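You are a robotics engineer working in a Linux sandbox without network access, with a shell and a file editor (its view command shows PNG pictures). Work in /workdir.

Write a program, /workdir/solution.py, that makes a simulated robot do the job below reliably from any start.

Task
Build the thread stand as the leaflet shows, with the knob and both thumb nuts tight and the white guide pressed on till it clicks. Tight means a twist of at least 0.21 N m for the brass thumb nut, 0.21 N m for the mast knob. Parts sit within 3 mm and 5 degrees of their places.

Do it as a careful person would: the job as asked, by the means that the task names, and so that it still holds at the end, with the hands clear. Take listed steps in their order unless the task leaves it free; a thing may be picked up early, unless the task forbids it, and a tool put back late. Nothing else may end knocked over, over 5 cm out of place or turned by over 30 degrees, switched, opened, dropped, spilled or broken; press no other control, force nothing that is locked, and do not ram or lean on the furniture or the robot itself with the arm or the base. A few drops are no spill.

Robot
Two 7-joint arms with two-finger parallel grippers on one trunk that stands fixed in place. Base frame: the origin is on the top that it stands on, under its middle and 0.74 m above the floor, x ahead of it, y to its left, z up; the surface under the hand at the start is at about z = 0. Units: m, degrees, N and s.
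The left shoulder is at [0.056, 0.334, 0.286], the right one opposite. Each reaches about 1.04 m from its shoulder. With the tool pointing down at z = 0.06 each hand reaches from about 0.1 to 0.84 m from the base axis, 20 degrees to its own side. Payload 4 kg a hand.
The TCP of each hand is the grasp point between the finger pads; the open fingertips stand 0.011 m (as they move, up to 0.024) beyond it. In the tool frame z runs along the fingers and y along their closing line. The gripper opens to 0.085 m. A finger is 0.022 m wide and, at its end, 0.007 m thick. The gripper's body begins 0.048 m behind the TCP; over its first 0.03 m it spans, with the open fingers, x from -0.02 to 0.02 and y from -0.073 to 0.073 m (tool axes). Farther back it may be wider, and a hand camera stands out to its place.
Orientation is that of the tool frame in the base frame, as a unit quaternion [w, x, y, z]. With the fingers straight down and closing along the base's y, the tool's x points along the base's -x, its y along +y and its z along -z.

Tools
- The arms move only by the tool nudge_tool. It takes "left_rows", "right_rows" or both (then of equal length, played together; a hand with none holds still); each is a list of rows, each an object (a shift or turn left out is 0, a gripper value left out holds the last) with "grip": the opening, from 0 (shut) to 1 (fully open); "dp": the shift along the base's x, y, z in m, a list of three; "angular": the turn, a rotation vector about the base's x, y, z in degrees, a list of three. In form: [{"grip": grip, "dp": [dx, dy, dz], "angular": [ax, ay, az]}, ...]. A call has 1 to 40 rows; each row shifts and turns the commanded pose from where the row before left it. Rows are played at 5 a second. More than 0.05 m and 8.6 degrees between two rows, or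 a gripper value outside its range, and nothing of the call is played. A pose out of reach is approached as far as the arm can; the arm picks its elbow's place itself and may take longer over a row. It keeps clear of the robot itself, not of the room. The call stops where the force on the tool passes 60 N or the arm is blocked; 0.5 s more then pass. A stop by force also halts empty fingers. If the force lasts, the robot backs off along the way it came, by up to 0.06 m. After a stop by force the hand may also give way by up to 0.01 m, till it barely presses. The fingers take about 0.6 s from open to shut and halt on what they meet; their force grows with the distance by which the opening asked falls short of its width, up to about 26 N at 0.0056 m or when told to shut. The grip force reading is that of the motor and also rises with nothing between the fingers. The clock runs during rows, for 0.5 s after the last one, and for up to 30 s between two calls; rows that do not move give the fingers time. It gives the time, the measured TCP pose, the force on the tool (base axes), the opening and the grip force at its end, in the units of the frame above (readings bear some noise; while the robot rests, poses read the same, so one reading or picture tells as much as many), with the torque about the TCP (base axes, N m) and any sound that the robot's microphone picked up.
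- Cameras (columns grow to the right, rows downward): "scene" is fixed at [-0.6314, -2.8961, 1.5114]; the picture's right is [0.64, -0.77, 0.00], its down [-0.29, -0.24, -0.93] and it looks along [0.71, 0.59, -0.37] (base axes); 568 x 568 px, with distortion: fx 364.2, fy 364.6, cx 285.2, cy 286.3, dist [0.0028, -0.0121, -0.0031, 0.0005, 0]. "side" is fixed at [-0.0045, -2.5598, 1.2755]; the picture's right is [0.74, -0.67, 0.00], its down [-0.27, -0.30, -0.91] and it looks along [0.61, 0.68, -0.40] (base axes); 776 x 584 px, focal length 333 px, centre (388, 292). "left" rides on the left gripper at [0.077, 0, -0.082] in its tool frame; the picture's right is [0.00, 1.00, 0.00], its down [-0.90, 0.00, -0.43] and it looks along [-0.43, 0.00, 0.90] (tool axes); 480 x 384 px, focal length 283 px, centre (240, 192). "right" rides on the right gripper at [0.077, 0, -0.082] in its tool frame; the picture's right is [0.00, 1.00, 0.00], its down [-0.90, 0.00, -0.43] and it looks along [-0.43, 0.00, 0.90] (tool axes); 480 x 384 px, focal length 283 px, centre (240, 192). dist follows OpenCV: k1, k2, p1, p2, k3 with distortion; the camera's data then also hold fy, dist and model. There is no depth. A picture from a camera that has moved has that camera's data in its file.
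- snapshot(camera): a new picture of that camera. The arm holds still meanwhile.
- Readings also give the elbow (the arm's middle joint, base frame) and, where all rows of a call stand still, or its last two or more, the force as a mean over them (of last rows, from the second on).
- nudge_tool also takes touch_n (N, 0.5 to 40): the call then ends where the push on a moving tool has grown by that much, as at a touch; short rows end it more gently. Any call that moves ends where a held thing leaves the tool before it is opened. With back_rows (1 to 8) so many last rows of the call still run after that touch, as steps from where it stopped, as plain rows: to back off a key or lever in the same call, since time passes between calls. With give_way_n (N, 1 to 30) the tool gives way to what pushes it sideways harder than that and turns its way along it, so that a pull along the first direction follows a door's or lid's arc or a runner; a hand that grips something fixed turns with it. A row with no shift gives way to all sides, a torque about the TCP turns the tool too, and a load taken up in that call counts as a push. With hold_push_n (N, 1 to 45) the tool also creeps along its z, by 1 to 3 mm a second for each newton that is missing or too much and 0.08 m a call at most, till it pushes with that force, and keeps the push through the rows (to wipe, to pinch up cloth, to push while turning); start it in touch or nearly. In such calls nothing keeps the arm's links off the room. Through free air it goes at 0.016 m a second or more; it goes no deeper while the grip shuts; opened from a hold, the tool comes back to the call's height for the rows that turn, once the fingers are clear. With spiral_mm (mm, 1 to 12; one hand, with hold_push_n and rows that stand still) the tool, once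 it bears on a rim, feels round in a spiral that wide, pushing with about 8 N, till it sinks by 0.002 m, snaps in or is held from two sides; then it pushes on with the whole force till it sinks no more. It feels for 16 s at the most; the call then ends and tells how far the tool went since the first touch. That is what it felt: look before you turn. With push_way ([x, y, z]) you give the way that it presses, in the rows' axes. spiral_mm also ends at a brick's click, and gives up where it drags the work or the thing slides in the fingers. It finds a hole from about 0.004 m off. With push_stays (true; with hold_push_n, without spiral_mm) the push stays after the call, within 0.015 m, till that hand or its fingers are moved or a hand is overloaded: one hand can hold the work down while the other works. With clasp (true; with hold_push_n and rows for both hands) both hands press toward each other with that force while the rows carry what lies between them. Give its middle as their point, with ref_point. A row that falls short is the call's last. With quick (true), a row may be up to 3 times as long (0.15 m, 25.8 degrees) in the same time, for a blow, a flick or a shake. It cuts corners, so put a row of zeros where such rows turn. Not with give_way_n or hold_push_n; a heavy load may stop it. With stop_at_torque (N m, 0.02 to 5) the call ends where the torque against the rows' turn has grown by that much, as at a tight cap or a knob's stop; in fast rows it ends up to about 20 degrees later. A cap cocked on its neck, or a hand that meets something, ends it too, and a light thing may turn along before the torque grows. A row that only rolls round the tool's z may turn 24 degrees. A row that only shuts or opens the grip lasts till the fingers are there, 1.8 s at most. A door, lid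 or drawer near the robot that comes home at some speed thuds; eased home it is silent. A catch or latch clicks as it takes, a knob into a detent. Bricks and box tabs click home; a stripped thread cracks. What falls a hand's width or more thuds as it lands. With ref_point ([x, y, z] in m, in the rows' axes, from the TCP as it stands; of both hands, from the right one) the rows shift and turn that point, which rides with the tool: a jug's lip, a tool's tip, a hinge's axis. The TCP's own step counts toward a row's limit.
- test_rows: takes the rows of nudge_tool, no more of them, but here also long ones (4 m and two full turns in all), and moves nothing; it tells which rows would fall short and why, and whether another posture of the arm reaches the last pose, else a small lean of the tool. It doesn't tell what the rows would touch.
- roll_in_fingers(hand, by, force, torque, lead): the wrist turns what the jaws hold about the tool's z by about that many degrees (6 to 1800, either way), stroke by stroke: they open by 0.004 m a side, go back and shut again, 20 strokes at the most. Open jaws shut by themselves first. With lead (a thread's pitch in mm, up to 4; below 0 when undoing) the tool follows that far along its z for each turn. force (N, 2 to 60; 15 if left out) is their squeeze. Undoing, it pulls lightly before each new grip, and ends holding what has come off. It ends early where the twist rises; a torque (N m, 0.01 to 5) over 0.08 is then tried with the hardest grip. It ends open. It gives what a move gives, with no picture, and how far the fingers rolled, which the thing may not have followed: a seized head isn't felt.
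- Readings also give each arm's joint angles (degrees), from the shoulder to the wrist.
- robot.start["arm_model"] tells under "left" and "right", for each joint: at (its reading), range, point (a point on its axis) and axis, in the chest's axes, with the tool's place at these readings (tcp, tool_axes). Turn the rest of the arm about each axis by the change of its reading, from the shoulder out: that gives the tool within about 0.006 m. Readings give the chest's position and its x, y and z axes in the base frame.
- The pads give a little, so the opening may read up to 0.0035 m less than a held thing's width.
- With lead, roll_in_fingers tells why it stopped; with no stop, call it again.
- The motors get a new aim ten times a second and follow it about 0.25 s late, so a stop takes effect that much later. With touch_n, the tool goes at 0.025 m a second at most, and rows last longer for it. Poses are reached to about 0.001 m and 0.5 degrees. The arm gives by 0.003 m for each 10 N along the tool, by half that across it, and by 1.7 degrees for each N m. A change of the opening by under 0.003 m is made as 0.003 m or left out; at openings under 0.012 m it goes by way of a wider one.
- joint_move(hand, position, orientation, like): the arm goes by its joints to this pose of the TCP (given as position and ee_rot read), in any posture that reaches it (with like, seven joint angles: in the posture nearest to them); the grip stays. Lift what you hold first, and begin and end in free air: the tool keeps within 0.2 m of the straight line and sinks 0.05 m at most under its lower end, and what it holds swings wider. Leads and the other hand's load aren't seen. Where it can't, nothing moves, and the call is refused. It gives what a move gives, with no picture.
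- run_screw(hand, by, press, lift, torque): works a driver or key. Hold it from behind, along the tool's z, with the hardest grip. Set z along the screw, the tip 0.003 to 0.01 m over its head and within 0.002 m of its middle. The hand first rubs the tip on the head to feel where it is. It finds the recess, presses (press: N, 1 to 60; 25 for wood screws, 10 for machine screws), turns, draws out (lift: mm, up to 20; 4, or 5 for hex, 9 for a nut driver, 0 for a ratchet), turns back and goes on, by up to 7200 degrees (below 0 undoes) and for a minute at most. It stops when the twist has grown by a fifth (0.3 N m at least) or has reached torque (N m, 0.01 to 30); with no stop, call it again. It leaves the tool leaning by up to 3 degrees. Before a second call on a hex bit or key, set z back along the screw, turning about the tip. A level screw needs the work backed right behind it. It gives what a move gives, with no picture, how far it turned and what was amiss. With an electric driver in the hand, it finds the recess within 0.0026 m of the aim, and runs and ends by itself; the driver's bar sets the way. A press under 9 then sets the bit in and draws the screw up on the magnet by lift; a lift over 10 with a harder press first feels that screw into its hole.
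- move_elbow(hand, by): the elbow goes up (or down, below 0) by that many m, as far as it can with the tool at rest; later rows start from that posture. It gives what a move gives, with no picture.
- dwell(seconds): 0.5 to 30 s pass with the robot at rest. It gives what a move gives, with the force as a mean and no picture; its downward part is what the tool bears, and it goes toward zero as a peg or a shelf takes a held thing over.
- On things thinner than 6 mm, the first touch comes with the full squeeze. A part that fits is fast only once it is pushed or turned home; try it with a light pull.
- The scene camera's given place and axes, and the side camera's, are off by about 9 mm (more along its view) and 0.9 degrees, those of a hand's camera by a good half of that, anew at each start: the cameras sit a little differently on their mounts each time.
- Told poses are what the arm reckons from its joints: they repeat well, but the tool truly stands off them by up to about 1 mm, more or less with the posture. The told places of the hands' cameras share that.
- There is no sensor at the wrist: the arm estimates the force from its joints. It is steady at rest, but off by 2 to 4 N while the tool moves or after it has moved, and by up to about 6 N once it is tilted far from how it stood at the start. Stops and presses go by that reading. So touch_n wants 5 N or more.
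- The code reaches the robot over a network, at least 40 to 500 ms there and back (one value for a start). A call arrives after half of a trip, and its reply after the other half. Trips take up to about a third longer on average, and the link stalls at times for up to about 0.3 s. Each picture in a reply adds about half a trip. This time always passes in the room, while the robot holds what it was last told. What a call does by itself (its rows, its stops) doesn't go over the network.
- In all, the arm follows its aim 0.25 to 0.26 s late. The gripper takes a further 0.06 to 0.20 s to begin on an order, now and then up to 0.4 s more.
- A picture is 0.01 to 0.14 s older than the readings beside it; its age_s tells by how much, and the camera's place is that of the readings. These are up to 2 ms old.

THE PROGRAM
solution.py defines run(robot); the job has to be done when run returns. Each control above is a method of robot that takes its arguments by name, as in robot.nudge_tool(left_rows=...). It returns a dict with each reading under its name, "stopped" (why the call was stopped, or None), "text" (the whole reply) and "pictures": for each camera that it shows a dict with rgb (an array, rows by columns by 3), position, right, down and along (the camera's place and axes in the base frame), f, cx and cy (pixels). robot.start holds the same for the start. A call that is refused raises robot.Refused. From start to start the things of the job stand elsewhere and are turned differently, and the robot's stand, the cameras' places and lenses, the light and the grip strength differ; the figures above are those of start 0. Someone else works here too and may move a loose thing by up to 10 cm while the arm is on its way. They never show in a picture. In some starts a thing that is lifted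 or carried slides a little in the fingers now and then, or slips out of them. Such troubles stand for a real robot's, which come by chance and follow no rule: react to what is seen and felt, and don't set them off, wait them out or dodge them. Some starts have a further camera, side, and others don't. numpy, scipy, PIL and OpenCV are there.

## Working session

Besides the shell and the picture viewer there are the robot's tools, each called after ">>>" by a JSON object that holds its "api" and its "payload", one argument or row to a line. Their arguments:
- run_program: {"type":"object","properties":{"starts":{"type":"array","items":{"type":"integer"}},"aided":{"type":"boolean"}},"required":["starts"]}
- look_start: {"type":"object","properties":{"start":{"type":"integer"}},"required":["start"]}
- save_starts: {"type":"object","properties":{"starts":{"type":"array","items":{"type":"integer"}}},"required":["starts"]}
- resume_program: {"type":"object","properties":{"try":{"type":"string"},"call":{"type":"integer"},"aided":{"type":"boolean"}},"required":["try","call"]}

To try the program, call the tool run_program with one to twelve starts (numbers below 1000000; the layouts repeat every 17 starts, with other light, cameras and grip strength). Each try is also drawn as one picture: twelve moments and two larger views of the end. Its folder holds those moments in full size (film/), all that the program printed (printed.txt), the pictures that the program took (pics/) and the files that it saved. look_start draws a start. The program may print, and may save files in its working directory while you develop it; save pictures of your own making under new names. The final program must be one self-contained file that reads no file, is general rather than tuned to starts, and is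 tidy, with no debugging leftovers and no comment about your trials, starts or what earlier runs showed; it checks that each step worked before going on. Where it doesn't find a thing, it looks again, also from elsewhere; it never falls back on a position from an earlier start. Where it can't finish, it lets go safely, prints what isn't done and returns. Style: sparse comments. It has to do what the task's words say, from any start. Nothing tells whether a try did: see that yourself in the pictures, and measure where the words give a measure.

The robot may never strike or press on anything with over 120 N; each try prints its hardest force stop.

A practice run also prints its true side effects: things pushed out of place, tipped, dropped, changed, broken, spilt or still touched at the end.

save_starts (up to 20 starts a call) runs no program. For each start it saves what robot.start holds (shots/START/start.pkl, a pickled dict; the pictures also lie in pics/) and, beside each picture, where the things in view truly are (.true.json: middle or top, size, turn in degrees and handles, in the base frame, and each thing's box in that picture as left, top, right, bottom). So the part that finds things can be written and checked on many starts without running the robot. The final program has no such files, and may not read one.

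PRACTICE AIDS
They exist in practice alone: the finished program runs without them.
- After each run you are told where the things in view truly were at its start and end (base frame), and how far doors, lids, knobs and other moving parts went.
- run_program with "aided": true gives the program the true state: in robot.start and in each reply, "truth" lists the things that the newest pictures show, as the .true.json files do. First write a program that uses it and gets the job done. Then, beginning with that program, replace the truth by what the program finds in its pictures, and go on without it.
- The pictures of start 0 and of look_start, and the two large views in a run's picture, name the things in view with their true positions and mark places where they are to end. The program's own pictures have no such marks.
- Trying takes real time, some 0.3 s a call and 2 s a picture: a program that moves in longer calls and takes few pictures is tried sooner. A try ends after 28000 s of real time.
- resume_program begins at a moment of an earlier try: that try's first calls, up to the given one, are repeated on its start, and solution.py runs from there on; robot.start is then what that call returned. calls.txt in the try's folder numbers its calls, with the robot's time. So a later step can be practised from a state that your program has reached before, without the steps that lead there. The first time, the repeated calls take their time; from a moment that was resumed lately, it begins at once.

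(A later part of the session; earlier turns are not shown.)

```bash
cd /workdir; cat src/f_bench.py src/g_space.py
```

```text
# ---------------------------------------------------------------- the bench

SURE = 0.5


def hunt(views, shade, half, rest, seed, spans, steps, inset):
    """Where a rectangle (posed as rest on seed) stands out most in shade; seed is shifted and turned on the bench."""
    t = np.linspace(-0.9, 0.9, 10)
    sides = [(np.c_[t, s + 0 * t, 0 * t], s * EY) for s in (-1, 1)] + [(np.c_[s + 0 * t, t, 0 * t], s * EX) for s in (-1, 1)]
    border = rest([np.vstack([P * [*half, 0] + d * inset * out for P, out in sides]) for d in (-1, 1)])
    ticks = [np.arange(-span, span + step / 2, step) for span, step in zip(spans, steps)]
    shifts = grid(ticks[0], ticks[1], [0]) @ seed.R.T
    maps = [np.where(v.free, shade(cv2.blur(v.rgb.astype(np.float32) + 8, (3, 3))), np.nan) for v in views]
    best = (-1, seed)
    for yaw in ticks[2]:
        pose = Pose(seed.p, turn(EZ, yaw) @ seed.R)
        P = pose(border) + shifts[:, None, None]
        contrast = np.array([-np.diff(v.pick(m, v.project(P)), axis=1)[:, 0] for v, m in zip(views, maps)])
        scores = (np.nansum(contrast.clip(-1, 1), 0) / np.isfinite(contrast).sum(0).clip(1)).mean(1)
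        if scores.max() > best[0]:
            best = scores.max(), pose.shifted(shifts[scores.argmax()])
    return best


def find_plate(views, seed, span):
    def green(rgb):
        return (2.5 * np.log(rgb[..., 1] / rgb[..., 0])).clip(-0.4, 0.6)
    half, rest = PLATE.half[:2], at(0, 0, 12)
    _, pose = hunt(views, green, half, rest, seed, (span, span, 90), (0.01, 0.01, 6), 0.011)
    score, pose = hunt(views, green, half, rest, pose, (0.012, 0.012, 6), (0.002, 0.002, 1), 0.005)
    return pose if score > 0.4 else None


def find_leaflet(views, board):
    def pale(rgb):
        return 2.5 * np.log(rgb[..., 2])
    half, rest = (0.21, 0.151), Pose((0, 0.0755, 0.131 - BOARD_TOP), turn(EX, 60))
    seed = board * at(0, 160, 0)
    _, pose = hunt(views, pale, half, rest, seed, (0.2, 0.05, 8), (0.008, 0.005, 2), 0.007)
    score, pose = hunt(views, pale, half, rest, pose, (0.01, 0.008, 1.5), (0.002, 0.002, 0.5), 0.004)
    return pose * rest if score > 0.2 else None


def calibrate(arm, views, plate):
    """Finds how the camera truly sits on the hand, together with the plate's pose."""
    sigma = np.r_[[0.008] * 3, np.radians([0.8] * 3), 0.02, 0.02, 0.1]
    total = np.zeros(9)
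    for reach in (14, 8, 4, 2, 1.5, 1.5):
        rows = []
        for view in views:
            P, gain, r, weight = view.match(BARE_PLATE, plate, reach)
            lens = view.camera
            rows.append((np.c_[-gain @ lens.R, -np.cross(P - lens.p, gain) @ lens.R,
                               gain[:, :2], np.cross(P - plate.p, gain)[:, 2]], r, weight))
        J, r, weight = map(np.concatenate, zip(*rows))
        x = robust_step(J, r, weight, reach / 3, total, sigma)
        total += x
        arm.mount = arm.mount * Pose(x[:3], cv2.Rodrigues(x[3:6])[0])
        for view in views:
            view.remount()
        plate = Pose(plate.p + [*x[6:8], 0], turn(EZ, np.degrees(x[8])) @ plate.R)
    for view in views:
        view.mask_fingers()
    return plate, np.mean(abs(r - J @ x) < 0.8)


def wood_colour(views, board):
    P = board(grid(np.r_[-38:-12, 13:39] / 100, np.arange(-15, 12, 2) / 100, [0]))
    return np.median(np.vstack([v.pick(v.colour, v.project(P[v.sees(P)])) for v in views]), 0)


def likeness(kind, pose, views, others):
    """How well edges and colour bear out the pose: 1 at best."""
    total, weights = 0, 0.05
    for view in views:
        _, uv, n, share = view.outline(kind.shape, pose, others)
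        if share > 0.3:
            weight = (share * 0.3 / norm(pose.p - view.camera.p)) ** 2
            total += weight * (0.7 * view.agreement(uv, n) + 0.3 * view.cover(kind, pose)[0])
            weights += weight
    return total / weights


class Bench:
    def __init__(self):
        self.board = Pose((0, 0, BOARD_TOP))
        self.base, self.rack, self.leaflet, self.stools = Thing(BASE), Thing(RACK), Thing(LEAFLET), Thing(STOOLS)
        self.parts = []

    def things(self, *but):
        return [t for t in (self.base, self.rack, self.leaflet, self.stools, *self.parts) if t.pose and t not in but]

    def floor(self, P):
        """The height of what lies under the points: the mat, the board or the base's plate."""
        u, v, _ = np.moveaxis(self.board.local(P), -1, 0)
        plate = self.base.pose is not None and (abs(self.base.pose.local(P)[..., :2]) < PLATE.half[:2]).all(-1)
        return ((abs(u) < 0.4) & (abs(v + 0.02) < 0.14)) * BOARD_TOP + plate * 13 * MM

    def settled(self, shape, pose):
        """The pose, raised or lowered till the shape rests on what is under it."""
        P = pose(shape.skin[::3])
        return pose.up(-(P[:, 2] - self.floor(P)).min())

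    def refine(self, kind, pose, views, others, leaning):
        """Fits a loose part to the views; unless it is leaning, it keeps its tilt."""
        upward = pose.R.T @ EZ
        for reach in (4, 3, 2, 1.5):
            seed = pose if leaning else pose.turned(swing(pose.R @ upward, EZ), pose(kind.shape.middle))
            pose = fit(kind.shape, self.settled(kind.shape, seed), views, (10, 10, 2 if leaning else 1),
                       (8, 8, 15) if leaning else (0.7, 0.7, 15), reaches=[reach], others=others, start=pose)
        return pose

    def laid(self, kind, R, view, pixel):
        """The part, turned by R and at rest, with its middle at pixel."""
        height = 0.03
        for _ in range(2):
            pose = self.settled(kind.shape, Pose(view.at_height(pixel, height) - R @ kind.shape.middle, R))
            height = pose(kind.shape.middle)[2]
        return pose

    def propped(self, point, radius, others):
        """Whether a step or another thing is near enough for a part to lean on."""
        step = np.ptp(self.floor(point + radius * grid((-1, 0, 1), (-1, 0, 1), [0]) @ self.board.R.T)) > 0
        return bool(step or any(norm(other.pose(other.shape.skin[::3]) - point).min() < radius for other in others))

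    def guesses(self, kind, view, spot, others):
        """The resting poses in which a part best explains the patch of its colour at spot."""
        best = []
        propped = self.propped(view.at_height(spot, BOARD_TOP + kind.shape.middle[2]), kind.shape.radius + 6 * MM, others)
        for tilt in (*kind.rests, *kind.leans * propped):
            found = []
            for R in kind.attitudes(tilt):
                pixel = spot + view.cover(kind, self.laid(kind, R, view, spot), 0.4)[1]
                pose = self.laid(kind, R, view, pixel)
                filled = view.cover(kind, pose)[0]
                if filled > 0.25:
                    edges, shift = view.slide(kind.shape, pose, others, 0.25)
                    found.append((edges + filled, self.laid(kind, R, view, pixel + shift), tilt in kind.leans))
            found.sort(key=lambda f: -f[0])
            best += found[:1] + [f for f in found if angle(f[1].z, found[0][1].z) > 90][:1]
        return [f[1:] for f in best if f[0] > 0.6 * max(b[0] for b in best)]

    def search(self, kind, views, others):
        """Parts of this kind that the views show apart from the others, the surest first."""
        found = []
        cluster = grid((-1, 0, 1), (-1, 0, 1), [0]) * kind.width / 3
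        for view in views:
            for spot in view.spots(kind, self.leaflet)[:12]:
                point = view.at_height(spot, BOARD_TOP + kind.shape.middle[2])
                u, v, _ = self.board.local(point)
                known = others + [thing for thing in found if thing.score > SURE]
                if -0.56 < u < 0.49 and -0.31 < v < 0.4 and view.sees(point + cluster, known).mean() > 0.6:
                    fits = [self.judged(kind, *guess, view, views, others) for guess in self.guesses(kind, view, spot, others)]
                    found += sorted(fits, key=lambda f: -f.score)[:1]
        return sorted(found, key=lambda f: -f.score)

    def judged(self, kind, pose, leaning, view, views, others):
        thing = Thing(kind, pose, leaning)
        near = [v for v in views if v is not view and v.sees(thing.middle[None], others)[0]]
        thing.views = [view] + sorted(near, key=lambda v: norm(v.camera.p - pose.p))[:3]
        thing.pose = self.refine(kind, pose, thing.views, others, leaning)
        core = thing.pose(0.7 * kind.shape.skin[::7] + 0.3 * kind.shape.middle)
        overlap = max(other.shape.inside(other.pose.local(core)).mean() for other in others)
        toppling = not leaning and thing.pose(kind.shape.hull)[:, 2].min() > self.floor(thing.middle) + 5 * MM
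        thing.score = likeness(kind, thing.pose, thing.views, others) - 0.03 * leaning - 0.08 * toppling - 2 * overlap
        return thing

    def examine(self, thing, view):
        """The ways in which a part may lie, given a near view of its place; the likeliest first."""
        kind, others = thing.kind, self.things(thing)
        guesses = [(thing.pose, thing.leaning)] + self.guesses(kind, view, view.project(thing.middle), others)
        fits = [self.judged(kind, *guess, view, [], others) for guess in guesses]
        if norm((max(fits, key=lambda f: f.score).middle - thing.middle)[:2]) < 5 * MM:
            fits = [self.judged(kind, f.pose, f.leaning, view, thing.views, others) for f in fits]
        return sorted(fits, key=lambda f: -f.score)


# ---------------------------------------------------------------- room to move

def beads(a, b, radius):
    return np.linspace([*a, radius], [*b, radius], 2 + int(norm(np.subtract(a, b)) / 0.025))


def leg(a, b, step):
    return np.linspace(a, b, 2 + int(abs(b - a).max() / step))[1:]


def hand_boxes(width, opening=None):
    return Boxes(fingers(width, opening or width) + HAND_BODY)


class Space:
    """What one arm has to keep clear of, with the other arm at other_pose."""

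    def __init__(self, bench, arm, other, other_pose, *but):
        self.bench, self.arm = bench, arm
        tool, elbow, wrist = other.frames(other.posture(other_pose))
        self.points = np.vstack([np.zeros(3)] + [t.pose(t.shape.skin) for t in bench.things(*but)])
        cells, self.cell_of = np.unique(np.round(self.points / 0.03), axis=0, return_inverse=True)
        self.cells, self.cell_of = cells * 0.03, self.cell_of.ravel()
        self.robot = np.vstack([beads((0, 0, 0), (0, 0, 1), 0.03), beads((-0.04, 0, 0.05), (0.04, 0, 0.05), 0.05),
                                beads(other.shoulder * [1, 1, 0], other.shoulder, 0.055), beads(other.shoulder, elbow, 0.07),
                                beads(elbow, wrist, 0.07), beads(wrist, tool.p, 0.1)])
        tall = self.cells[self.cells[:, 2] > 0.1]
        self.tall = np.vstack([self.robot, np.c_[tall, np.full(len(tall), 0.015)]])
        self.foot = beads(arm.shoulder * [1, 1, 0], arm.shoulder, 0.052)

    def gap(self, frame, boxes, balls):
        corners = frame(boxes.corners)
        least = min((corners[..., 2] - self.bench.floor(corners)).min() + 2 * MM,
                    (boxes.gaps(frame.local(balls[:, :3])) - balls[:, 3]).min(), 0.02)
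        near = ((self.cells > corners.min((0, 1)) - 0.035) & (self.cells < corners.max((0, 1)) + 0.035)).all(1)
        if least > 0 and near.any():
            near[near] = boxes.gaps(frame.local(self.cells[near])) < least + 0.026
            least = boxes.gaps(frame.local(self.points[near[self.cell_of]])).min(initial=least)
        return least

    def room(self, q, hand, load=None):
        """The least distance from the arm in posture q, and from its load, to anything else; 2 cm at most."""
        tool, elbow, wrist = self.arm.frames(q)
        balls = np.vstack([self.robot, self.foot, beads(self.arm.shoulder, elbow, 0.05)])
        least = self.gap(tool, hand, balls)
        for a, b in ((self.arm.shoulder, elbow), (elbow, wrist)) if least > 0 else ():
            P = self.tall[:, :3] - a
            along = (P @ (b - a) / norm(b - a) ** 2).clip(0, 1)
            least = min(least, (norm(P - along[:, None] * (b - a)) - self.tall[:, 3]).min() - 0.05)
        if load:
            least = min(least, self.gap(tool * load[0], load[1], balls))
        return least

    def allows(self, pose, hand, margin, load=None):
        return self.arm.reaches(pose) and self.room(self.arm.posture(pose), hand, load) >= margin

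    def lifted(self, q, height):
        tool, _, wrist = self.arm.frames(q)
        rise = max(0, height - tool.p[2])
        out, z = (wrist - self.arm.shoulder) * [1, 1, 0], wrist[2] + rise - self.arm.shoulder[2]
        excess = max(0, norm(out) - np.sqrt(max(0.01, 0.72 ** 2 - z * z)))
        new = self.arm.posture(tool.shifted(rise * EZ - excess * unit(out)))
        return (q + wrap(new - q)).clip(np.minimum(q, LIMITS[:, 0]), np.maximum(q, LIMITS[:, 1]))

    def route(self, first, goal, hand, load=None, lowest=0):
        """Poses that lead from posture first to goal, over or round whatever is in the way; None if there are none."""
        last = self.arm.posture(goal)
        ends = [(self.arm.frames(q)[0].p, min(self.room(q, hand, load), 0.004) - MM) for q in (first, last)]

        def free(a, b, flare=0.03):
            path = leg(a, b, 2.4)
            for k in sorted(range(len(path)), key=lambda k: -(k & -k)):
                p = self.arm.frames(path[k])[0].p
                if self.room(path[k], hand, load) < min(0.016, *[gap + flare * norm(p - end) for end, gap in ends]):
                    return False
            return True

        lowest = max(lowest, min(p[2] for p, _ in ends))
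        heights = [lowest] + [h for h in (0.1, 0.13, 0.16, 0.2, 0.24, 0.29, 0.35, 0.42, 0.5) if h > lowest]
        arches = [[first, self.lifted(first, h), self.lifted(last, h), last] for h in heights]
        stops = next((a for flare in (0.25, 0.03) for a in arches if all(free(a[k], a[k + 1], flare) for k in (1, 0, 2))), None)
        stops = stops or self.detour(arches, free)
        if not stops:
            return None
        path = np.vstack([[first] * 6, *[leg(a, b, 1.2) for a, b in zip(stops, stops[1:])], [last] * 6])
        poses = [self.arm.frames(path[k:k + 7].mean(0))[0] for k in range(len(path) - 6)]
        rows = poses[:1]
        for pose, following in zip(poses[1:], poses[2:]):
            if norm(following.p - rows[-1].p) > 0.045 or following.degrees_to(rows[-1]) > 8.3:
                rows.append(pose)
        return rows[1:] + [goal]

    def detour(self, arches, free):
        """Grows a tree of postures from either end till the two meet, and cuts the corners of that way."""
        first, last, random = arches[0][0], arches[0][3], np.random.default_rng(0)
        trees = [[[end]] + [[end, a[k]] for a in arches if free(end, a[k])] for end, k in ((first, 1), (last, 2))]

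        def nearest(tree, q):
            return min(tree, key=lambda path: norm((path[-1] - q) * [3, 3, 2, 1, 1.5, 0.3]))

        for k in range(3000):
            aim = (first + random.uniform(-0.2, 1.2) * (last - first) + random.normal(0, 30, 6)).clip(*LIMITS.T)
            path = nearest(trees[k % 2], aim)
            q = path[-1] + (aim - path[-1]) * min(1, random.uniform(4, 25) / abs(aim - path[-1]).max())
            u, v, z = self.bench.board.local(self.arm.frames(q)[0].p)
            if -0.7 < u < 0.5 and -0.45 < v < 0.35 and z < 0.5 and free(path[-1], q):
                trees[k % 2].append(path + [q])
                rest = nearest(trees[1 - k % 2], q)
                if free(q, rest[-1]):
                    way, stops = (path + [q] + rest[::-1])[::-1 if k % 2 else 1], [0]
                    while stops[-1] < len(way) - 1:
                        ahead = range(len(way) - 1, stops[-1] + 1, -1)
                        stops.append(next((j for j in ahead if free(way[stops[-1]], way[j], 0.25)), stops[-1] + 1))
                    return [way[j] for j in stops]

    def vantages(self, target, distance, heading=None, slant=0):
        """Poses from which the camera sees target over the fingers, the handiest first."""
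        now, found = self.arm.present_posture(), []
        for yaw, tilt in grid(np.arange(0, 360, 15), (0, 15, 30, 45, -15, -30)):
            R = turn(EZ, yaw + (heading or 0)) @ DOWN @ turn(EY, tilt)
            pose = Pose(target - R @ (LENS.p + distance * turn(EY, -15) @ EZ), R)
            if self.arm.reaches(pose):
                effort = abs(self.arm.posture(pose) - now).max() if heading is None else 2 * abs(wrap(yaw))
                found.append((effort + 2 * abs(tilt - slant), pose))
        for _, pose in sorted(found, key=lambda f: f[0]):
            if self.allows(pose, hand_boxes(FULL_OPENING), 0.018):
                yield pose
```

```bash
cd /workdir; cat src/h_plan.py src/i_scout.py
```

```text
# ---------------------------------------------------------------- grasps

# Where on a finger's pad a part may be held, the best first: mm across the finger and back from its tip.
PAD_POINTS = [(0, 10), (0, 7), (0, 4.5), (5, 6), (-5, 6), (0, 3), (7, 4), (-7, 4), (8, 3), (-8, 3), (0, 1.4)]
HOVER = 0.014


class Grasp:
    """A way to hold a part: the tool's pose in the part's frame, tilted from its axis about the closing line."""

    def __init__(self, kind, height, tilt, across, depth):
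        skin, R = kind.shape.skin, DOWN @ turn(EY, tilt)
        nominal = np.ptp(skin[abs(skin[:, 2] - height) < 2 * MM, 1])
        self.tilt, tip = tilt, fingertip(nominal)
        self.tool = Pose(height * EZ - R @ [across * MM, 0, tip - depth * MM], R)
        x, y, z = self.tool.local(skin).T
        self.width = 2 * abs(y[(abs(x) < 11.5 * MM) & (z < tip + 0.5 * MM)]).max(initial=0)
        self.opening, self.loose = min(FULL_OPENING, self.width + 14 * MM), self.width + 9 * MM
        self.back = max(0.045, tip - z.min() + 0.02)
        self.taking, self.letting_go = hand_boxes(self.width, self.opening), hand_boxes(self.width, self.loose)
        self.mishaps = 0
        self.sound = abs(self.width - nominal) < 3.5 * MM and hand_boxes(self.width + 2 * MM).gaps(np.c_[x, y, z]).min() > 0

    def moved_to(self, tool):
        grasp = copy.copy(self)
        grasp.tool = tool
        return grasp


@functools.cache
def grasps(kind):
    """All sound grasps of a kind with their costs, the best first."""
    options = [(0.3 * abs(tilt) + 3 * k + 8 * h, Grasp(kind, height, tilt, *point)) for tilt in range(-135, 136, 15)
               for h, height in enumerate(kind.holds) for k, point in enumerate(PAD_POINTS) if tilt or not point[0]]
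    return sorted((option for option in options if option[1].sound), key=lambda option: option[0])


class Goal:
    """Where a part is to go: its pose, the height at which it meets its post, and how far it may be let fall."""

    def __init__(self, pose, entry=None):
        self.pose, self.final = pose, entry is not None
        self.rise = entry - pose.p[2] if self.final else 0.01
        self.drops = [drop * MM for drop in (0.5, 3, 7, 12) if drop * MM < max(MM, self.rise - 0.025)]


def spins(kind, pose):
    """The poses in which the part looks the same."""
    if kind.turns:
        return [pose * at(0, 0, 0, yaw) for yaw in np.arange(0, 360, 360 / kind.turns)]
    tilt = angle(pose.z, EZ)
    R = turn(EZ, bearing(pose.z)) @ turn(EY, tilt) if tilt > 5 else swing(EZ, pose.z)
    return [Pose(pose.p, R @ turn(EZ, yaw)) for yaw in np.arange(0, 360, 10)]


def easiest(space, poses, grasp, hand, clearance, rise, posture, spare=0):
    """Of the part's poses, the one that leaves the hand most room, also upward and backward, for least turning."""
    arm, options = space.arm, []
    for pose in poses:
        tool = pose * grasp.tool
        slope = angle(tool.z, -EZ)
        if slope < 70 and abs(tool.R[2, 1]) < 0.7 and arm.reaches(tool):
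            q = arm.posture(tool)
            strain = (8 - np.minimum(q - LIMITS[:, 0], LIMITS[:, 1] - q)).clip(0).sum()
            strain += 0.2 * max(0, spare + q[5] - LIMITS[5, 1])
            options.append((0.3 * slope + 0.04 * abs(q - posture).max() + strain, q, pose, tool))
    best = np.inf, None, None
    for effort, q, pose, tool in sorted(options, key=lambda option: option[0]):
        if effort >= best[0]:
            break
        room = space.room(q, hand)
        cost = effort + 2.5 * max(0, 10 - room / MM)
        ways = (share * way for way in (-grasp.back * tool.z, rise * EZ) for share in (1, 0.6, 0.3))
        if room >= clearance and cost < best[0] and all(space.allows(tool.shifted(d), hand, clearance) for d in ways):
            best = cost, pose, q
    return best


def release_for(space, kind, grasp, goal, posture):
    """The cost of bringing a held part to goal, and the part's pose as it is let go."""
    best = np.inf, None
    for drop in goal.drops:
        if 1.5 * drop / MM < best[0]:
            cost, pose, _ = easiest(space, spins(kind, goal.pose.up(drop)), grasp, grasp.letting_go, MM,
                                    goal.rise + HOVER - drop, posture, 300 * (kind.screwed and goal.final))
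            best = min(best, (cost + 1.5 * drop / MM, pose), key=lambda option: option[0])
    return best


class Plan:
    def __init__(self, cost, arm, grasp, pick, goal):
        self.cost, self.arm, self.grasp, self.pick, self.goal = cost, arm, grasp, pick, goal
        self.standoff = pick.shifted(-grasp.back * pick.z)


def plan_move(spaces, kind, pose, goal):
    """The easiest way for one of the arms to take a part from pose to goal; None if there is none."""
    best = None
    for cost, grasp in grasps(kind):
        if best and cost > best.cost - 15:
            break
        cost += 10 * grasp.mishaps
        if kind.screwed and goal.final and grasp.tilt or abs(angle(goal.pose.z, EZ) - abs(grasp.tilt)) > 65:
            continue
        for space in spaces:
            taking, spun, q = easiest(space, spins(kind, pose), grasp, grasp.taking, 3 * MM, 0.03, space.arm.present_posture())
            total = cost + taking + release_for(space, kind, grasp, goal, q)[0] if spun else np.inf
            total += 4 * (space is not spaces[0])
            if total < (best.cost if best else np.inf):
                best = Plan(total, space.arm, grasp, spun * grasp.tool, goal)
    return best


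def resting_places(bench, thing, tilt):
    """Level places with room round them where a part may be put down at this tilt, the best first."""
    shape, board = thing.shape, bench.board
    cells = grid(np.arange(-40, 41), np.arange(-30, 21), [0])
    points = np.vstack([t.pose(t.shape.skin[::9]) for t in bench.things(thing)])
    room = np.array([(norm((points - p)[:, :2]) - 0.4 * points[:, 2]).min() for p in board(cells / 100)]).reshape(81, 51)
    cells = grid(np.arange(-30, 31, 2), np.arange(-22, 11, 2), [0])
    spots, options = board(cells / 100), []
    handy = -0.25 * abs(norm(spots[:, :2]) - 0.5).clip(0.1) - 0.05 * norm(spots - bench.base.pose.p)
    for yaw in np.arange(0, 360, 45) if tilt or thing.kind.turns else [0]:
        R = board.R @ turn(EZ, yaw) @ turn(EY, tilt)
        foot = np.unique(np.round((shape.skin - shape.middle) @ R.T @ board.R * [100, 100, 0]), axis=0).astype(int)
        under = cells[:, None] + foot
        level = np.ptp(bench.floor(board((under + np.sign(foot)) / 100)), axis=1) == 0
        free = room[(under[..., 0] + 40).clip(0, 80), (under[..., 1] + 30).clip(0, 50)].min(1)
        merit = np.where(level & (free > 0.008), free.clip(max=0.04) + handy - 0.01 * unit(spots) @ R[:, 2], -1)
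        for _ in range(2):
            k = merit.argmax()
            options += [(merit[k], Pose(spots[k] - R @ shape.middle, R))] * bool(merit[k] > -1)
            merit[norm(spots - spots[k]) < 0.08] = -1
    return [Goal(bench.settled(shape, pose)) for _, pose in sorted(options, key=lambda option: -option[0])[:8]]


def plan_aside(spaces, thing, goal=None):
    """A move to a resting place from which the part can go on toward goal."""
    bench, kind = spaces[0].bench, thing.kind
    for tilt in kind.asides:
        for rest in resting_places(bench, thing, tilt):
            first = plan_move(spaces, kind, thing.pose, rest)
            then = rest.pose if tilt > 45 else bench.settled(kind.shape, rest.pose * Pose(R=turn(EY, -tilt)))
            onward = [goal] if tilt < 45 or not kind.screwed else resting_places(bench, thing, 0)[:1]
            if first and (not goal or any(plan_move(spaces, kind, then, g) for g in onward)):
                return first


# ---------------------------------------------------------------- looking about

PARKED = {'right': Pose((0.38, -0.42, 0.3), turn(EZ, -15) @ DOWN), 'left': Pose((0.46, 0.58, 0.34), turn(EZ, 30) @ DOWN)}

# Looks over the bench: the aim (mm from the base's middle, along the board), the distance and the camera's side.
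SURVEY = {'right': [(-120, 40, 420, -90), (-400, 30, 400, -90), (-390, -50, 400, 0), (-130, -90, 400, 90),
                    (0, 0, 270, 90), (0, 0, 270, 0), (0, 0, 270, -90)],
          'left': [(40, 60, 420, -90), (300, 140, 400, -90), (310, -60, 400, -45), (190, -110, 400, 180),
                   (0, 0, 270, 180), (0, 0, 270, -90), (0, 0, 270, 0)]}


class Load:
    """A part in a hand; hold is its pose in the tool's frame."""

    def __init__(self, arm, thing, grasp):
        self.arm, self.thing, self.grasp, self.hold, self.width = arm, thing, grasp, grasp.tool.inv(), arm.width

    def slipped(self):
        return self.arm.width < self.width - max(5 * MM, 0.3 * self.width)


class Scout:
    def __init__(self, robot):
        self.robot, self.bench = robot, Bench()
        self.arms = {hand: Arm(robot, hand) for hand in PARKED}
        self.views, self.load = [], None

    def other(self, arm):
        return self.arms['left' if arm.hand == 'right' else 'right']

    def space(self, arm, *but):
        other = self.other(arm)
        return Space(self.bench, arm, other, PARKED[other.hand], self.load and self.load.thing, *but)

    def travel(self, arm, goal, opening=None):
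        """Moves through free air; long ways lead over the top of any cone, wherever it may stand."""
        other = self.other(arm)
        if goal is not PARKED[arm.hand] and norm(other.aim.p - PARKED[other.hand].p) > 0.02:
            self.travel(other, PARKED[other.hand])
        hand, load, hang = hand_boxes(*sorted((arm.width, opening or arm.width))), None, 0.025
        if self.load and self.load.arm is arm:
            load = self.load.hold, self.load.thing.shape.bounds
            hang = max(hang, -(self.load.hold(self.load.thing.shape.hull) @ goal.R[2]).min())
        lowest = (CONE.height + 0.02 + hang) * (norm((goal.p - arm.aim.p)[:2]) > 0.12)
        rows = self.space(arm).route(arm.present_posture(), goal, hand, load, lowest)
        if rows is None:
            raise Trouble(f'no free way for the {arm.hand} hand')
        stopped = arm.play(rows, opening)
        if arm.reckon() > 8 * MM or stopped:
            raise Trouble(f'the {arm.hand} hand fell short: {stopped}')

    def look(self, arm):
        if self.load:
            self.load.thing.pose = self.load.arm.pose * self.load.hold
        self.views = self.views[-19:] + [arm.look()]
        return self.views[-1]

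    def look_at(self, arm, target, distance, heading=None, slant=0):
        for pose in itertools.islice(self.space(arm).vantages(target, distance, heading, slant), 3):
            try:
                self.travel(arm, pose, FULL_OPENING)
                return self.look(arm)
            except Trouble as trouble:
                print(trouble)

    def wake(self):
        """Lifts both hands and brings the arms into the posture that the routes count on."""
        for arm in self.arms.values():
            arm.line(Pose([*arm.aim.p[:2], max(arm.aim.p[2], 0.36)], arm.aim.R))
        for arm in (self.arms['left'], self.arms['right']):
            for R in (turn(EZ, yaw) for yaw in (0, 90, -90)):
                if arm.swing_to(Pose(PARKED[arm.hand].up(0.04).p, R @ PARKED[arm.hand].R)):
                    break
            self.travel(arm, PARKED[arm.hand])

    def find_board(self):
        arm = self.arms['right']
        for x, y in ((0.45, 0.08), (0.5, -0.2), (0.4, 0.3), (0.25, 0)):
            view = self.look_at(arm, np.array([x, y, 0]), 0.46, 0)
            plate = view and find_plate([view], Pose((x, y, BOARD_TOP)), 0.25)
            if plate:
                away = np.sign(plate.R[:, 1] @ (self.arms['left'].shoulder - plate.p))
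                return Pose(plate.p, plate.R * [away, away, 1])
        raise Trouble('the base is not to be seen')

    def survey(self, arm, spots):
        board = self.bench.board
        views = [self.look_at(arm, board([u * MM, v * MM, 0]), distance * MM, bearing(board.R[:, 0]) + side)
                 for u, v, distance, side in spots]
        return [view for view in views if view]

    def get_bearings(self):
        bench = self.bench
        self.wake()
        bench.base.pose = bench.board = bench.rack.pose = bench.stools.pose = self.find_board()
        bench.leaflet.pose = bench.board * Pose((0, 0.225, 0.122), turn(EX, 60))
        plates = []
        for arm in self.arms.values():
            views = self.survey(arm, SURVEY[arm.hand])
            plate, share = calibrate(arm, views, find_plate(views[-3:], bench.base.pose, 0.0) or bench.base.pose)
            arm.wood = wood_colour(views, plate)
            plates.append(plate)
        bench.base.pose = bench.board = bench.rack.pose = bench.stools.pose = plates[0].toward(plates[1], 0.5)
        bench.leaflet.pose = find_leaflet(self.views, bench.board) or bench.leaflet.pose
```

```bash
cd /workdir; cat src/j_keep.py src/k_handle.py dev.py mk.py rv.py
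```

```text
# ---------------------------------------------------------------- keeping track of the parts

class Keeper(Scout):
    def arm_for(self, point):
        return self.arms['left' if self.bench.board.local(point)[0] > -0.05 else 'right']

    def take_stock(self):
        bench = self.bench
        bench.parts = [Thing(kind, bench.board * place, racked=True) for kind, place in RACKED]
        bench.parts += [Thing(kind) for kind in LOOSE]
        hints = [hint for kind in dict.fromkeys(LOOSE) for hint in self.recognise(kind, self.views)]
        for thing in bench.parts:
            if not thing.pose:
                self.seek(thing, hints)

    def recognise(self, kind, views):
        """Gives the lost parts of a kind the places where the views show one; returns the unsure finds."""
        kin, hints = [t for t in self.bench.parts if t.kind is kind], []
        for found in self.bench.search(kind, views, self.bench.things()):
            lost = [t for t in kin if not t.pose]
            if lost and all(norm(found.middle - t.middle) > 0.8 * kind.width for t in kin + hints if t.pose):
                if found.score > SURE:
                    lost[0].become(found)
                elif found.score > 0.25:
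                    hints.append(found)
        return hints

    def seek(self, thing, hints=()):
        """Looks for a lost part: where it seemed to be, round its last place, then all over the bench."""
        board, kind = self.bench.board, thing.kind
        looks = [(hint.middle, 0.22, None) for hint in hints if hint.kind is kind][:3]
        if thing.last_place is not None:
            looks += [(thing.last_place * [1, 1, 0], 0.33, side) for side in (-45, 135)]
        looks += [(board([u, v, 0]), 0.36, side) for side in (-45, 135, 45)
                  for u in (-0.42, -0.15, 0.1, 0.35) for v in (0.09, -0.15)]
        tried = []
        while looks and not thing.pose:
            target, distance, heading = looks.pop(0)
            arm = self.arm_for(target)
            view = self.look_at(arm, target, distance, heading) or self.look_at(self.other(arm), target, distance, heading)
            for hint in self.recognise(kind, [view])[:2] if view and distance > 0.25 else ():
                if all(norm(hint.middle - place) > 0.02 for place in tried):
                    tried.append(hint.middle)
                    looks.insert(0, (hint.middle, 0.22, None))
            if view and distance < 0.25:
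                self.recognise(kind, [view])
        if not thing.pose:
            raise Trouble(f'the {kind.name} is not to be found')

    def watch(self, view, *but):
        """Notices loose parts that have been moved; tells whether any has."""
        bench, moved = self.bench, False
        for thing in bench.parts:
            if not thing.pose or thing.seat or thing.racked or thing in but:
                continue
            kind, others = thing.kind, bench.things(thing)
            if (view.outline(kind.shape, thing.pose, others)[3] > 0.7 and view.cover(kind, thing.pose, 0.2)[0] < 0.2
                    and view.slide(kind.shape, thing.pose, others, 0.15)[0] < 0.4):
                thing.lose()
                moved = True
            for found in bench.search(kind, [view], bench.things())[:1] if thing.pose and kind.shape is CONE else ():
                if found.score > SURE:
                    thing.become(found)
                    moved = True
        for kind in {thing.kind for thing in bench.parts if not thing.pose}:
            self.recognise(kind, [view])
        return moved

    def check(self, thing, view):
        """Brings a part's pose up to date from a near view; tells whether the view leaves no doubt."""
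        kind, others = thing.kind, self.bench.things(thing)
        if thing.racked:
            pose = fit(kind.shape, thing.pose, [view], (1.5, 1.5, 0.3), (0.7, 0.7, 2), others=others)
            if likeness(kind, pose, [view], others) > 0.3:
                thing.pose = pose
                return True
        fits = self.bench.examine(thing, view)
        if fits[0].score < SURE - 0.05:
            thing.lose()
            self.recognise(kind, [view])
            return False
        moved = norm(fits[0].middle - thing.middle) > 0.012
        thing.become(fits[0])
        rivals = [f for f in fits if f.score > thing.score - 0.08 and angle(f.pose.z, thing.pose.z) > 7]
        return not (moved or rivals or thing.leaning)

    def inspect(self, thing):
        """Makes sure of how a part lies and of what is round it; returns the arm that looked."""
        heading, slant, sure = None, 0, False
        for _ in range(5):
            if not thing.pose:
                self.seek(thing)
                heading, slant = None, 0
            arm, place = self.arm_for(thing.middle), thing.middle
            look = place, 0.18 + np.ptp(thing.pose(thing.shape.hull), axis=0).max() / 2, heading, slant
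            view = self.look_at(arm, *look) or self.look_at(self.other(arm), *look)
            if not view:
                raise Trouble(f'no view of the {thing.kind.name}')
            self.watch(view, thing)
            sure = self.check(thing, view) or slant and thing.pose and norm(thing.middle - place) < 8 * MM
            for cone in [t for t in self.bench.parts if t.shape is CONE and not t.pose and t is not thing]:
                self.seek(cone)
            if sure:
                return view.arm
            heading, slant = bearing(view.tool.R[:, 1]) + 90 - 90 * np.sign(view.arm.roll), -15
        raise Trouble(f'the {thing.kind.name} is not to be made out')


# ---------------------------------------------------------------- taking and putting

class Handler(Keeper):
    def plan(self, thing, goal, arm, *but):
        spaces = [self.space(a, thing, *but) for a in (arm, self.other(arm))]
        return goal and plan_move(spaces, thing.kind, thing.pose, goal) or plan_aside(spaces, thing, goal)

    def fetch(self, thing, goal):
        """Takes up a part on its way to goal, or else the part that is in its way; tells where that goes next."""
        arm = self.inspect(thing)
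        plan = self.plan(thing, goal, arm)
        if plan:
            self.take(thing, plan)
            return plan.goal
        near = [t for t in self.bench.parts if t.pose and not t.seat and t is not thing and norm(t.middle - thing.middle) < 0.22]
        for other in sorted(near, key=lambda t: norm((t.middle - thing.middle)[:2]) - t.middle[2])[:4] if goal else ():
            if self.plan(thing, goal, arm, other) and self.plan(other, None, arm):
                return self.fetch(other, None)
        raise Trouble(f'there is no way to take the {thing.kind.name}')

    def pinpoint(self, thing, view):
        """A part's pose from just before the fingers."""
        kind, others = thing.kind, self.bench.things(thing)
        views = [view] + [v for v in thing.views[:2] if v.arm is view.arm or thing.leaning]
        if thing.racked:
            pose = fit(kind.shape, thing.pose, views, (1.5, 1.5, 0.5), (0.7, 0.7, 2), others=others)
        else:
            pose = self.bench.refine(kind, thing.pose, views, others, thing.leaning)
        if not kind.turns:
            pose = Pose(pose.p, swing(thing.pose.z, pose.z) @ thing.pose.R)
        if (norm(pose(kind.shape.middle) - thing.middle) > 5 * MM or pose.degrees_to(thing.pose) > 7
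                or likeness(kind, pose, [view], others) < 0.3):
            raise Trouble(f'the {kind.name} is not where it was')
        return pose

    def take(self, thing, plan):
        arm, grasp = plan.arm, plan.grasp
        grasp.mishaps += 1
        self.travel(arm, plan.standoff, grasp.opening)
        view = self.look(arm)
        if self.watch(view, thing):
            raise Trouble('something has been moved')
        pose = self.pinpoint(thing, view)
        pick, thing.pose = pose * thing.pose.inv() * plan.pick, pose
        arm.play([pick.shifted(-back * pick.z) for back in np.linspace(grasp.back - 4 * MM, 0, 12)], touch_n=9)
        if norm(arm.pose.p - pick.p) > 3.5 * MM:
            self.withdraw(arm, grasp.back)
            raise Trouble(f'the fingers met something by the {thing.kind.name}')
        arm.grip(0)
        if not -6 * MM < arm.width - grasp.width < 3 * MM:
            self.withdraw(arm, grasp.back, grasp.opening)
            raise Trouble(f'the grip on the {thing.kind.name} is amiss')
        self.load = Load(arm, thing, grasp)
        self.load.hold = self.load.hold.shifted(arm.pose.local(pick.p) * [1, 0, 1])
        thing.racked, thing.seat = False, None
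        if arm.line(arm.aim.up(0.03), 0.01) or self.load.slipped():
            raise Trouble(f'the {thing.kind.name} did not come up')
        grasp.mishaps -= 1

    def withdraw(self, arm, back, opening=None):
        if opening:
            arm.grip(opening)
        arm.line(arm.aim.shifted(-back * arm.aim.z), 0.015)
        arm.reckon()

    def let_go(self, pose):
        """Opens the fingers on a part that is then to lie at pose, and looks at it from a little way back."""
        load, self.load = self.load, None
        load.thing.pose, load.thing.leaning, load.thing.views = pose, False, []
        self.withdraw(load.arm, load.grasp.back, load.grasp.loose)
        return self.look(load.arm)

    def hover(self, goal):
        """Brings the load over goal and sees how it sits in the hand; returns the view and the part's pose for letting go."""
        load = self.load
        arm, kind = load.arm, load.thing.kind
        for _ in range(3):
            hold = load.hold
            _, pose = release_for(self.space(arm), kind, load.grasp.moved_to(hold.inv()), goal, arm.present_posture())
            if not pose:
                break
            self.travel(arm, pose.up(goal.pose.p[2] + goal.rise + HOVER - pose.p[2]) * hold.inv())
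            view = self.look(arm)
            if load.slipped():
                break
            load.hold = fit_held(kind.shape, hold, view)
            load.thing.pose = arm.pose * load.hold
            if norm(load.hold.inv().p - hold.inv().p) < 3 * MM and load.hold.degrees_to(hold) < 4:
                return view, pose
        raise Trouble(f'the {kind.name} cannot be put down as it is held')

    def lower(self, tool, left):
        """Lowers the tool till it is at that pose or meets something, most gently with that far left to go."""
        arm = self.load.arm
        heights = [arm.aim.p[2] - tool.p[2] - MM]
        while heights[-1] > 0:
            heights.append(max(0, heights[-1] - (1.5 if abs(heights[-1] - left) < 6 * MM else 4) * MM))
        arm.play([tool.up(h) for h in heights], touch_n=7)
        if self.load.slipped():
            raise Trouble(f'the {self.load.thing.kind.name} slipped out')
        return arm.pose.p[2] - tool.p[2]

    def set_down(self, goal):
        thing = self.load.thing
        view, pose = self.hover(goal)
        if self.watch(view, thing):
            raise Trouble('something has been moved')
        self.lower(pose * self.load.hold.inv(), 0)
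        if angle(pose.z, EZ) < 45:
            pose = self.bench.settled(thing.shape, pose.turned(swing(pose.z, EZ), pose.p))
        self.check(thing, self.let_go(pose))

    def recover(self):
        """Frees the hands after a trouble: what one still holds is put down."""
        load = self.load
        for attempt in range(3):
            if not self.load or load.slipped():
                break
            try:
                load.arm.line(load.arm.aim.up(0.02), 0.01)
                load.arm.reckon()
                grasp, space = load.grasp.moved_to(load.hold.inv()), self.space(load.arm)
                goals = (goal for tilt in load.thing.kind.asides for goal in resting_places(self.bench, load.thing, tilt)
                         if release_for(space, load.thing.kind, grasp, goal, load.arm.present_posture())[1])
                for goal in itertools.islice(goals, attempt, attempt + 1):
                    self.set_down(goal)
            except Trouble as trouble:
                print(trouble)
        if self.load:
            if not load.slipped():
                load.arm.line(Pose([*load.arm.aim.p[:2], 0.03], load.arm.aim.R), 0.005, touch_n=6)
            load.thing.pose, self.load = load.arm.pose * load.hold, None
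            load.thing.lose()
            self.withdraw(load.arm, 0.03, load.grasp.opening)


# dev only
import pickle, time, base64, traceback
LOG = open('log.txt', 'w')
STATE = None
HOOK = [None]
_print = print
def log(*a): _print(*a, file=LOG, flush=True)
def print(*a): log('!!', *a); _print(f'[{NOW["n"]}]', *[str(x)[:110] for x in a])
NOW = {'n': 0, 'v': 0, 'b': None, 'last': {}, 't': 0}
def uvz(p):
    b = NOW['b'].bench
    return np.round(b.board.local(p) / MM, 1).tolist()
def r1(x): return np.round(x, 1).tolist()
class Proxy:
    def __init__(s, robot, start):
        s.r, s.start, s.Refused = robot, start, robot.Refused
    def __getattr__(s, name):
        f = getattr(s.r, name)
        def call(**k):
            NOW['n'] += 1
            r = f(**k)
            if name != 'snapshot':
                h = k.get('hand') or ('left' if 'left_rows' in k else 'right')
                NOW['last'] = {x: y for x, y in r.items() if x not in ('pictures', 'truth', 'text')}; NOW['t'] = r['t']
                o = {x: y for x, y in k.items() if not x.endswith('_rows') and x not in ('position', 'orientation', 'like', 'hand', 'push_way')}
                ex = {x[:14]: str(y)[:150] if x != 'stopped' else y[11:18] + y[y.find(':'):][:60] for x, y in r.items() if y is not None and not (x.startswith(('left_', 'right_', 'chest')) or 'joints allow' in x or x in ('text', 'truth', 'pictures', 't'))}
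                log(f"   #{NOW['n']} t{r['t']} {h[0]}{len(k.get(h + '_rows', []))} {uvz(r[h + '_position'])} F{r[h + '_force']} w{r[h + '_gripper_width'] * 1e3:.1f} J3,7 {r[h + '_joint angles'][2]:.0f},{r[h + '_joint angles'][6]:.0f}", o or '', ex or '')
            return r
        return call
def dump(b):
    P = lambda p: p and (p.p, p.R)
    return dict(board=P(b.bench.board), base=P(b.bench.base.pose), leaflet=P(b.bench.leaflet.pose),
                parts=[(t.kind.name, P(t.pose), t.leaning, t.racked, P(t.seat), t.last_place) for t in b.bench.parts],
                built=[b.bench.parts.index(t) for t in b.built], arms={h: (P(a.mount), a.wood, P(a.aim), a.heard) for h, a in b.arms.items()},
                load=b.load and (b.bench.parts.index(b.load.thing), P(b.load.hold), b.load.arm.hand, b.load.width, [g[1] for g in grasps(b.load.thing.kind)].index(b.load.grasp)),
                now={k: v for k, v in NOW.items() if k != 'b'}, start={k: v for k, v in b.robot.start.items() if k in ('arm_model', 'chest position')})
def restore(b, d):
    P = lambda p: p and Pose(*p)
    kinds = {k.name: k for k in LOOSE + [r[0] for r in RACKED]}
    B = b.bench; B.board = B.rack.pose = B.stools.pose = P(d['board']); B.base.pose = P(d['base']); B.leaflet.pose = P(d['leaflet']); B.parts = []
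    for n, p, le, ra, se, la in d['parts']:
        t = Thing(kinds[n], P(p), le, ra); t.seat, t.last_place = P(se), la; B.parts.append(t)
    b.built = [B.parts[i] for i in d['built']]
    for h, (m, w, aim, heard) in d['arms'].items(): a = b.arms[h]; a.mount, a.wood, a.aim, a.heard = P(m), w, P(aim), heard
    if d['load']:
        i, hold, h, w, g = d['load']; b.load = Load(b.arms[h], B.parts[i], grasps(B.parts[i].kind)[g][1]); b.load.hold, b.load.width = P(hold), w
_look = Arm.look
def look(self):
    v = _look(self); NOW['v'] += 1; v.number = NOW['v']
    p = self.shot['pictures'][self.hand]
    pickle.dump(dict(p, rgb=cv2.imencode('.png', np.asarray(p['rgb']))[1], hand=self.hand, tcp=(self.pose.p, self.pose.R), width=self.width, mount=(self.mount.p, self.mount.R), cast=self.wood,
                     truth=self.shot.get('truth'), tag=traceback.extract_stack()[-3].name, t=self.reply['t'], joints=self.joints, extra=dump(NOW['b'])), open(f'v{v.number:03d}.pkl', 'wb'))
    log(f'   view {v.number} #{NOW["n"]}', traceback.extract_stack()[-3].name)
    return v
Arm.look = look
def wrapm(cls, name, after):
    f = getattr(cls, name) if cls else globals()[name]
    def g(*a, **k):
        t = time.process_time(); r = f(*a, **k); s = after(r, *a, **k)
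        if s: log(f' {name}:', s, f'({time.process_time() - t:.0f}s)' if time.process_time() - t > 2 else '')
        return r
    setattr(cls, name, g) if cls else globals().__setitem__(name, g)
def desc(t): return f'{t.kind.name} ' + (f'{uvz(t.middle)} t{angle(t.pose.z, EZ):.0f} s{t.score:.2f}' if t.pose else 'LOST')
def held_truth(v, hold):
    t = NOW['b'].load.thing; c = (v.tool * hold)(t.shape.middle)
    return ' '.join(f"true-est {r1(v.tool.R.T @ (o['centre'] - c) / MM)} tilt {o['tilt']}" for o in v.arm.shot.get('truth') or [] if o['name'] == t.kind.name and norm(o['centre'] - c) < 0.025)
wrapm(Keeper, 'check', lambda r, s, t, v: f'{r} {desc(t)}')
wrapm(Keeper, 'watch', lambda r, s, *a: r and [desc(t) for t in s.bench.parts if not t.pose or t.shape is CONE])
wrapm(Keeper, 'take_stock', lambda r, s: [desc(t) for t in s.bench.parts if not t.racked])
wrapm(Keeper, 'seek', lambda r, s, t, *a: desc(t))
wrapm(Handler, 'plan', lambda r, *a: f'{r.arm.hand} cost {r.cost:.0f} tilt {r.grasp.tilt} tool {r1(r.grasp.tool.p / MM)} w {r.grasp.width / MM:.1f} to {uvz(r.goal.pose.p)}' if r else 'none')
wrapm(Handler, 'pinpoint', lambda r, s, t, v: f'{r1((r(t.shape.middle) - t.middle) / MM)} {r.degrees_to(t.pose):.1f}deg like {likeness(t.kind, r, [v], s.bench.things(t)):.2f}')
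wrapm(None, 'fit_held', lambda r, sh, h, v: f'{r1((r(h.inv().p)) / MM)} {r1(rotation_vector(r.R @ h.R.T))} e{v.agreement(*v.outline(sh, v.tool * r, held=True)[1:3]):.2f} ' + held_truth(v, r))
wrapm(Builder, 'true_place', lambda r, s, *a: r1(r @ s.bench.board.R / MM))
wrapm(Handler, 'lower', lambda r, s, tool, left: f'left {r / MM:.1f} of {left / MM:.1f}, off {r1((s.load.arm.pose.p - tool.p) @ s.bench.board.R / MM)[:2]}')
wrapm(Builder, 'seated', lambda r, *a: f'{r[0]:.2f} {r[1] / MM:.1f}')
_build_in = Builder.build_in
def build_in(self, kind, *a):
    pickle.dump(dump(self), open(f'state{len(self.built)}.pkl', 'wb'))
    log(f'STEP {len(self.built)} {kind.name} after call {NOW["n"]} t{NOW["t"]} cpu {time.process_time():.0f}')
    if len(self.built) == STOP: raise SystemExit
    _build_in(self, kind, *a)
Builder.build_in = build_in
_init = Builder.__init__
def init(self, robot):
    start = dict(robot.start)
    if STATE:
        d = pickle.loads(base64.b64decode(STATE)); start = {**d['start'], **d['now']['last']}; NOW.update(d['now'])
    _init(self, Proxy(robot, start)); NOW['b'] = self
    if STATE:
        restore(self, d); self.get_bearings = self.take_stock = lambda: None
Builder.__init__ = init
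STOP = None
_run = run
def run(robot):
    try:
        if HOOK[0]: HOOK[0](Builder(robot))
        else: _run(robot)
    except SystemExit: pass
    except Exception: log(traceback.format_exc()); _print('CRASH', traceback.format_exc()[-150:])
    log(f'END t{NOW["t"]} calls {NOW["n"]} views {NOW["v"]} cpu {time.process_time():.0f}')
"""mk.py [stop=N] [state=FILE] [extra.py..]: dev build"""
import sys,os,base64,pickle
os.system('sh build.sh dev.py'); s=open('solution.py').read()
for a in sys.argv[1:]:
    if a.startswith('stop='): s+=f'STOP = {a[5:]}\n'
    elif a.startswith('state='):
        d=pickle.load(open(a[6:],'rb')); d=d.get('extra',d); print('resume at call',d['now']['n']); s+=f'STATE = {base64.b64encode(pickle.dumps(d))!r}\n'
    else: s+=open(a).read()
open('solution.py','w').write(s)
"""load logged views with their state"""
from dsl import *
kinds={k.name:k for k in LOOSE+[r[0] for r in RACKED]}
def P(p): return p and Pose(*p)
def load(run,n):
    d=raw(f'{run}/v{n:03d}.pkl'); a=FA(d['hand']); a.mount=Pose(*d['mount']); a.wood=d['cast']; a.pose=Pose(*d['tcp']); a.width=d['width']
    v=View(d,a); v.tag=d['tag']; v.number=n; v.truth=d['truth']; v.t=d['t']; e=v.state=d['extra']
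    B=v.bench=Bench(); B.board=B.rack.pose=B.stools.pose=P(e['board']); B.base.pose=P(e['base']); B.leaflet.pose=P(e['leaflet'])
    for nm,p,le,ra,se,la in e['parts']:
        t=Thing(kinds[nm],P(p),le,ra); t.seat=P(se); B.parts.append(t)
    v.held=e['load'] and B.parts[e['load'][0]]; v.hold=e['load'] and P(e['load'][1]); v.grasp=e['load'] and grasps(v.held.kind)[e['load'][4]][1]
    return v
def tags(run): return [(k+1,pickle.load(open(f,'rb'))['tag']) for k,f in enumerate(sorted(glob.glob(run+'/v[0-9]*.pkl')))]
def sheet(T,cols):
    T=list(T)
    while len(T)%cols: T.append(0*T[0])
    cv2.imwrite('v.png',np.vstack([np.hstack(T[i:i+cols]) for i in range(0,len(T),cols)]))
def full(v,scale=1,over=True):
    im=cv2.resize(np.ascontiguousarray(v.rgb[:,:,::-1]),None,fx=scale,fy=scale,interpolation=cv2.INTER_CUBIC)
    for t in v.bench.things() if over else ():
        if t.kind in(LEAFLET,STOOLS,RACK): continue
        for p in (v.outline(t.shape,t.pose,(),t is v.held)[1]+.5)*scale-.5: cv2.circle(im,(int(p[0]*8),int(p[1]*8)),5,(255,255,0),-1,cv2.LINE_AA,3)
    cv2.putText(im,f'{v.number} {v.tag}',(3,13),0,.5,(0,255,255),1); return im
if __name__=='__main__':
    run=glob.glob(f'runs/{sys.argv[1]}')[0]
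    sheet([full(load(run,abs(int(n))),float(sys.argv[3]),int(n)>0) for n in sys.argv[4:]],int(sys.argv[2]))
```

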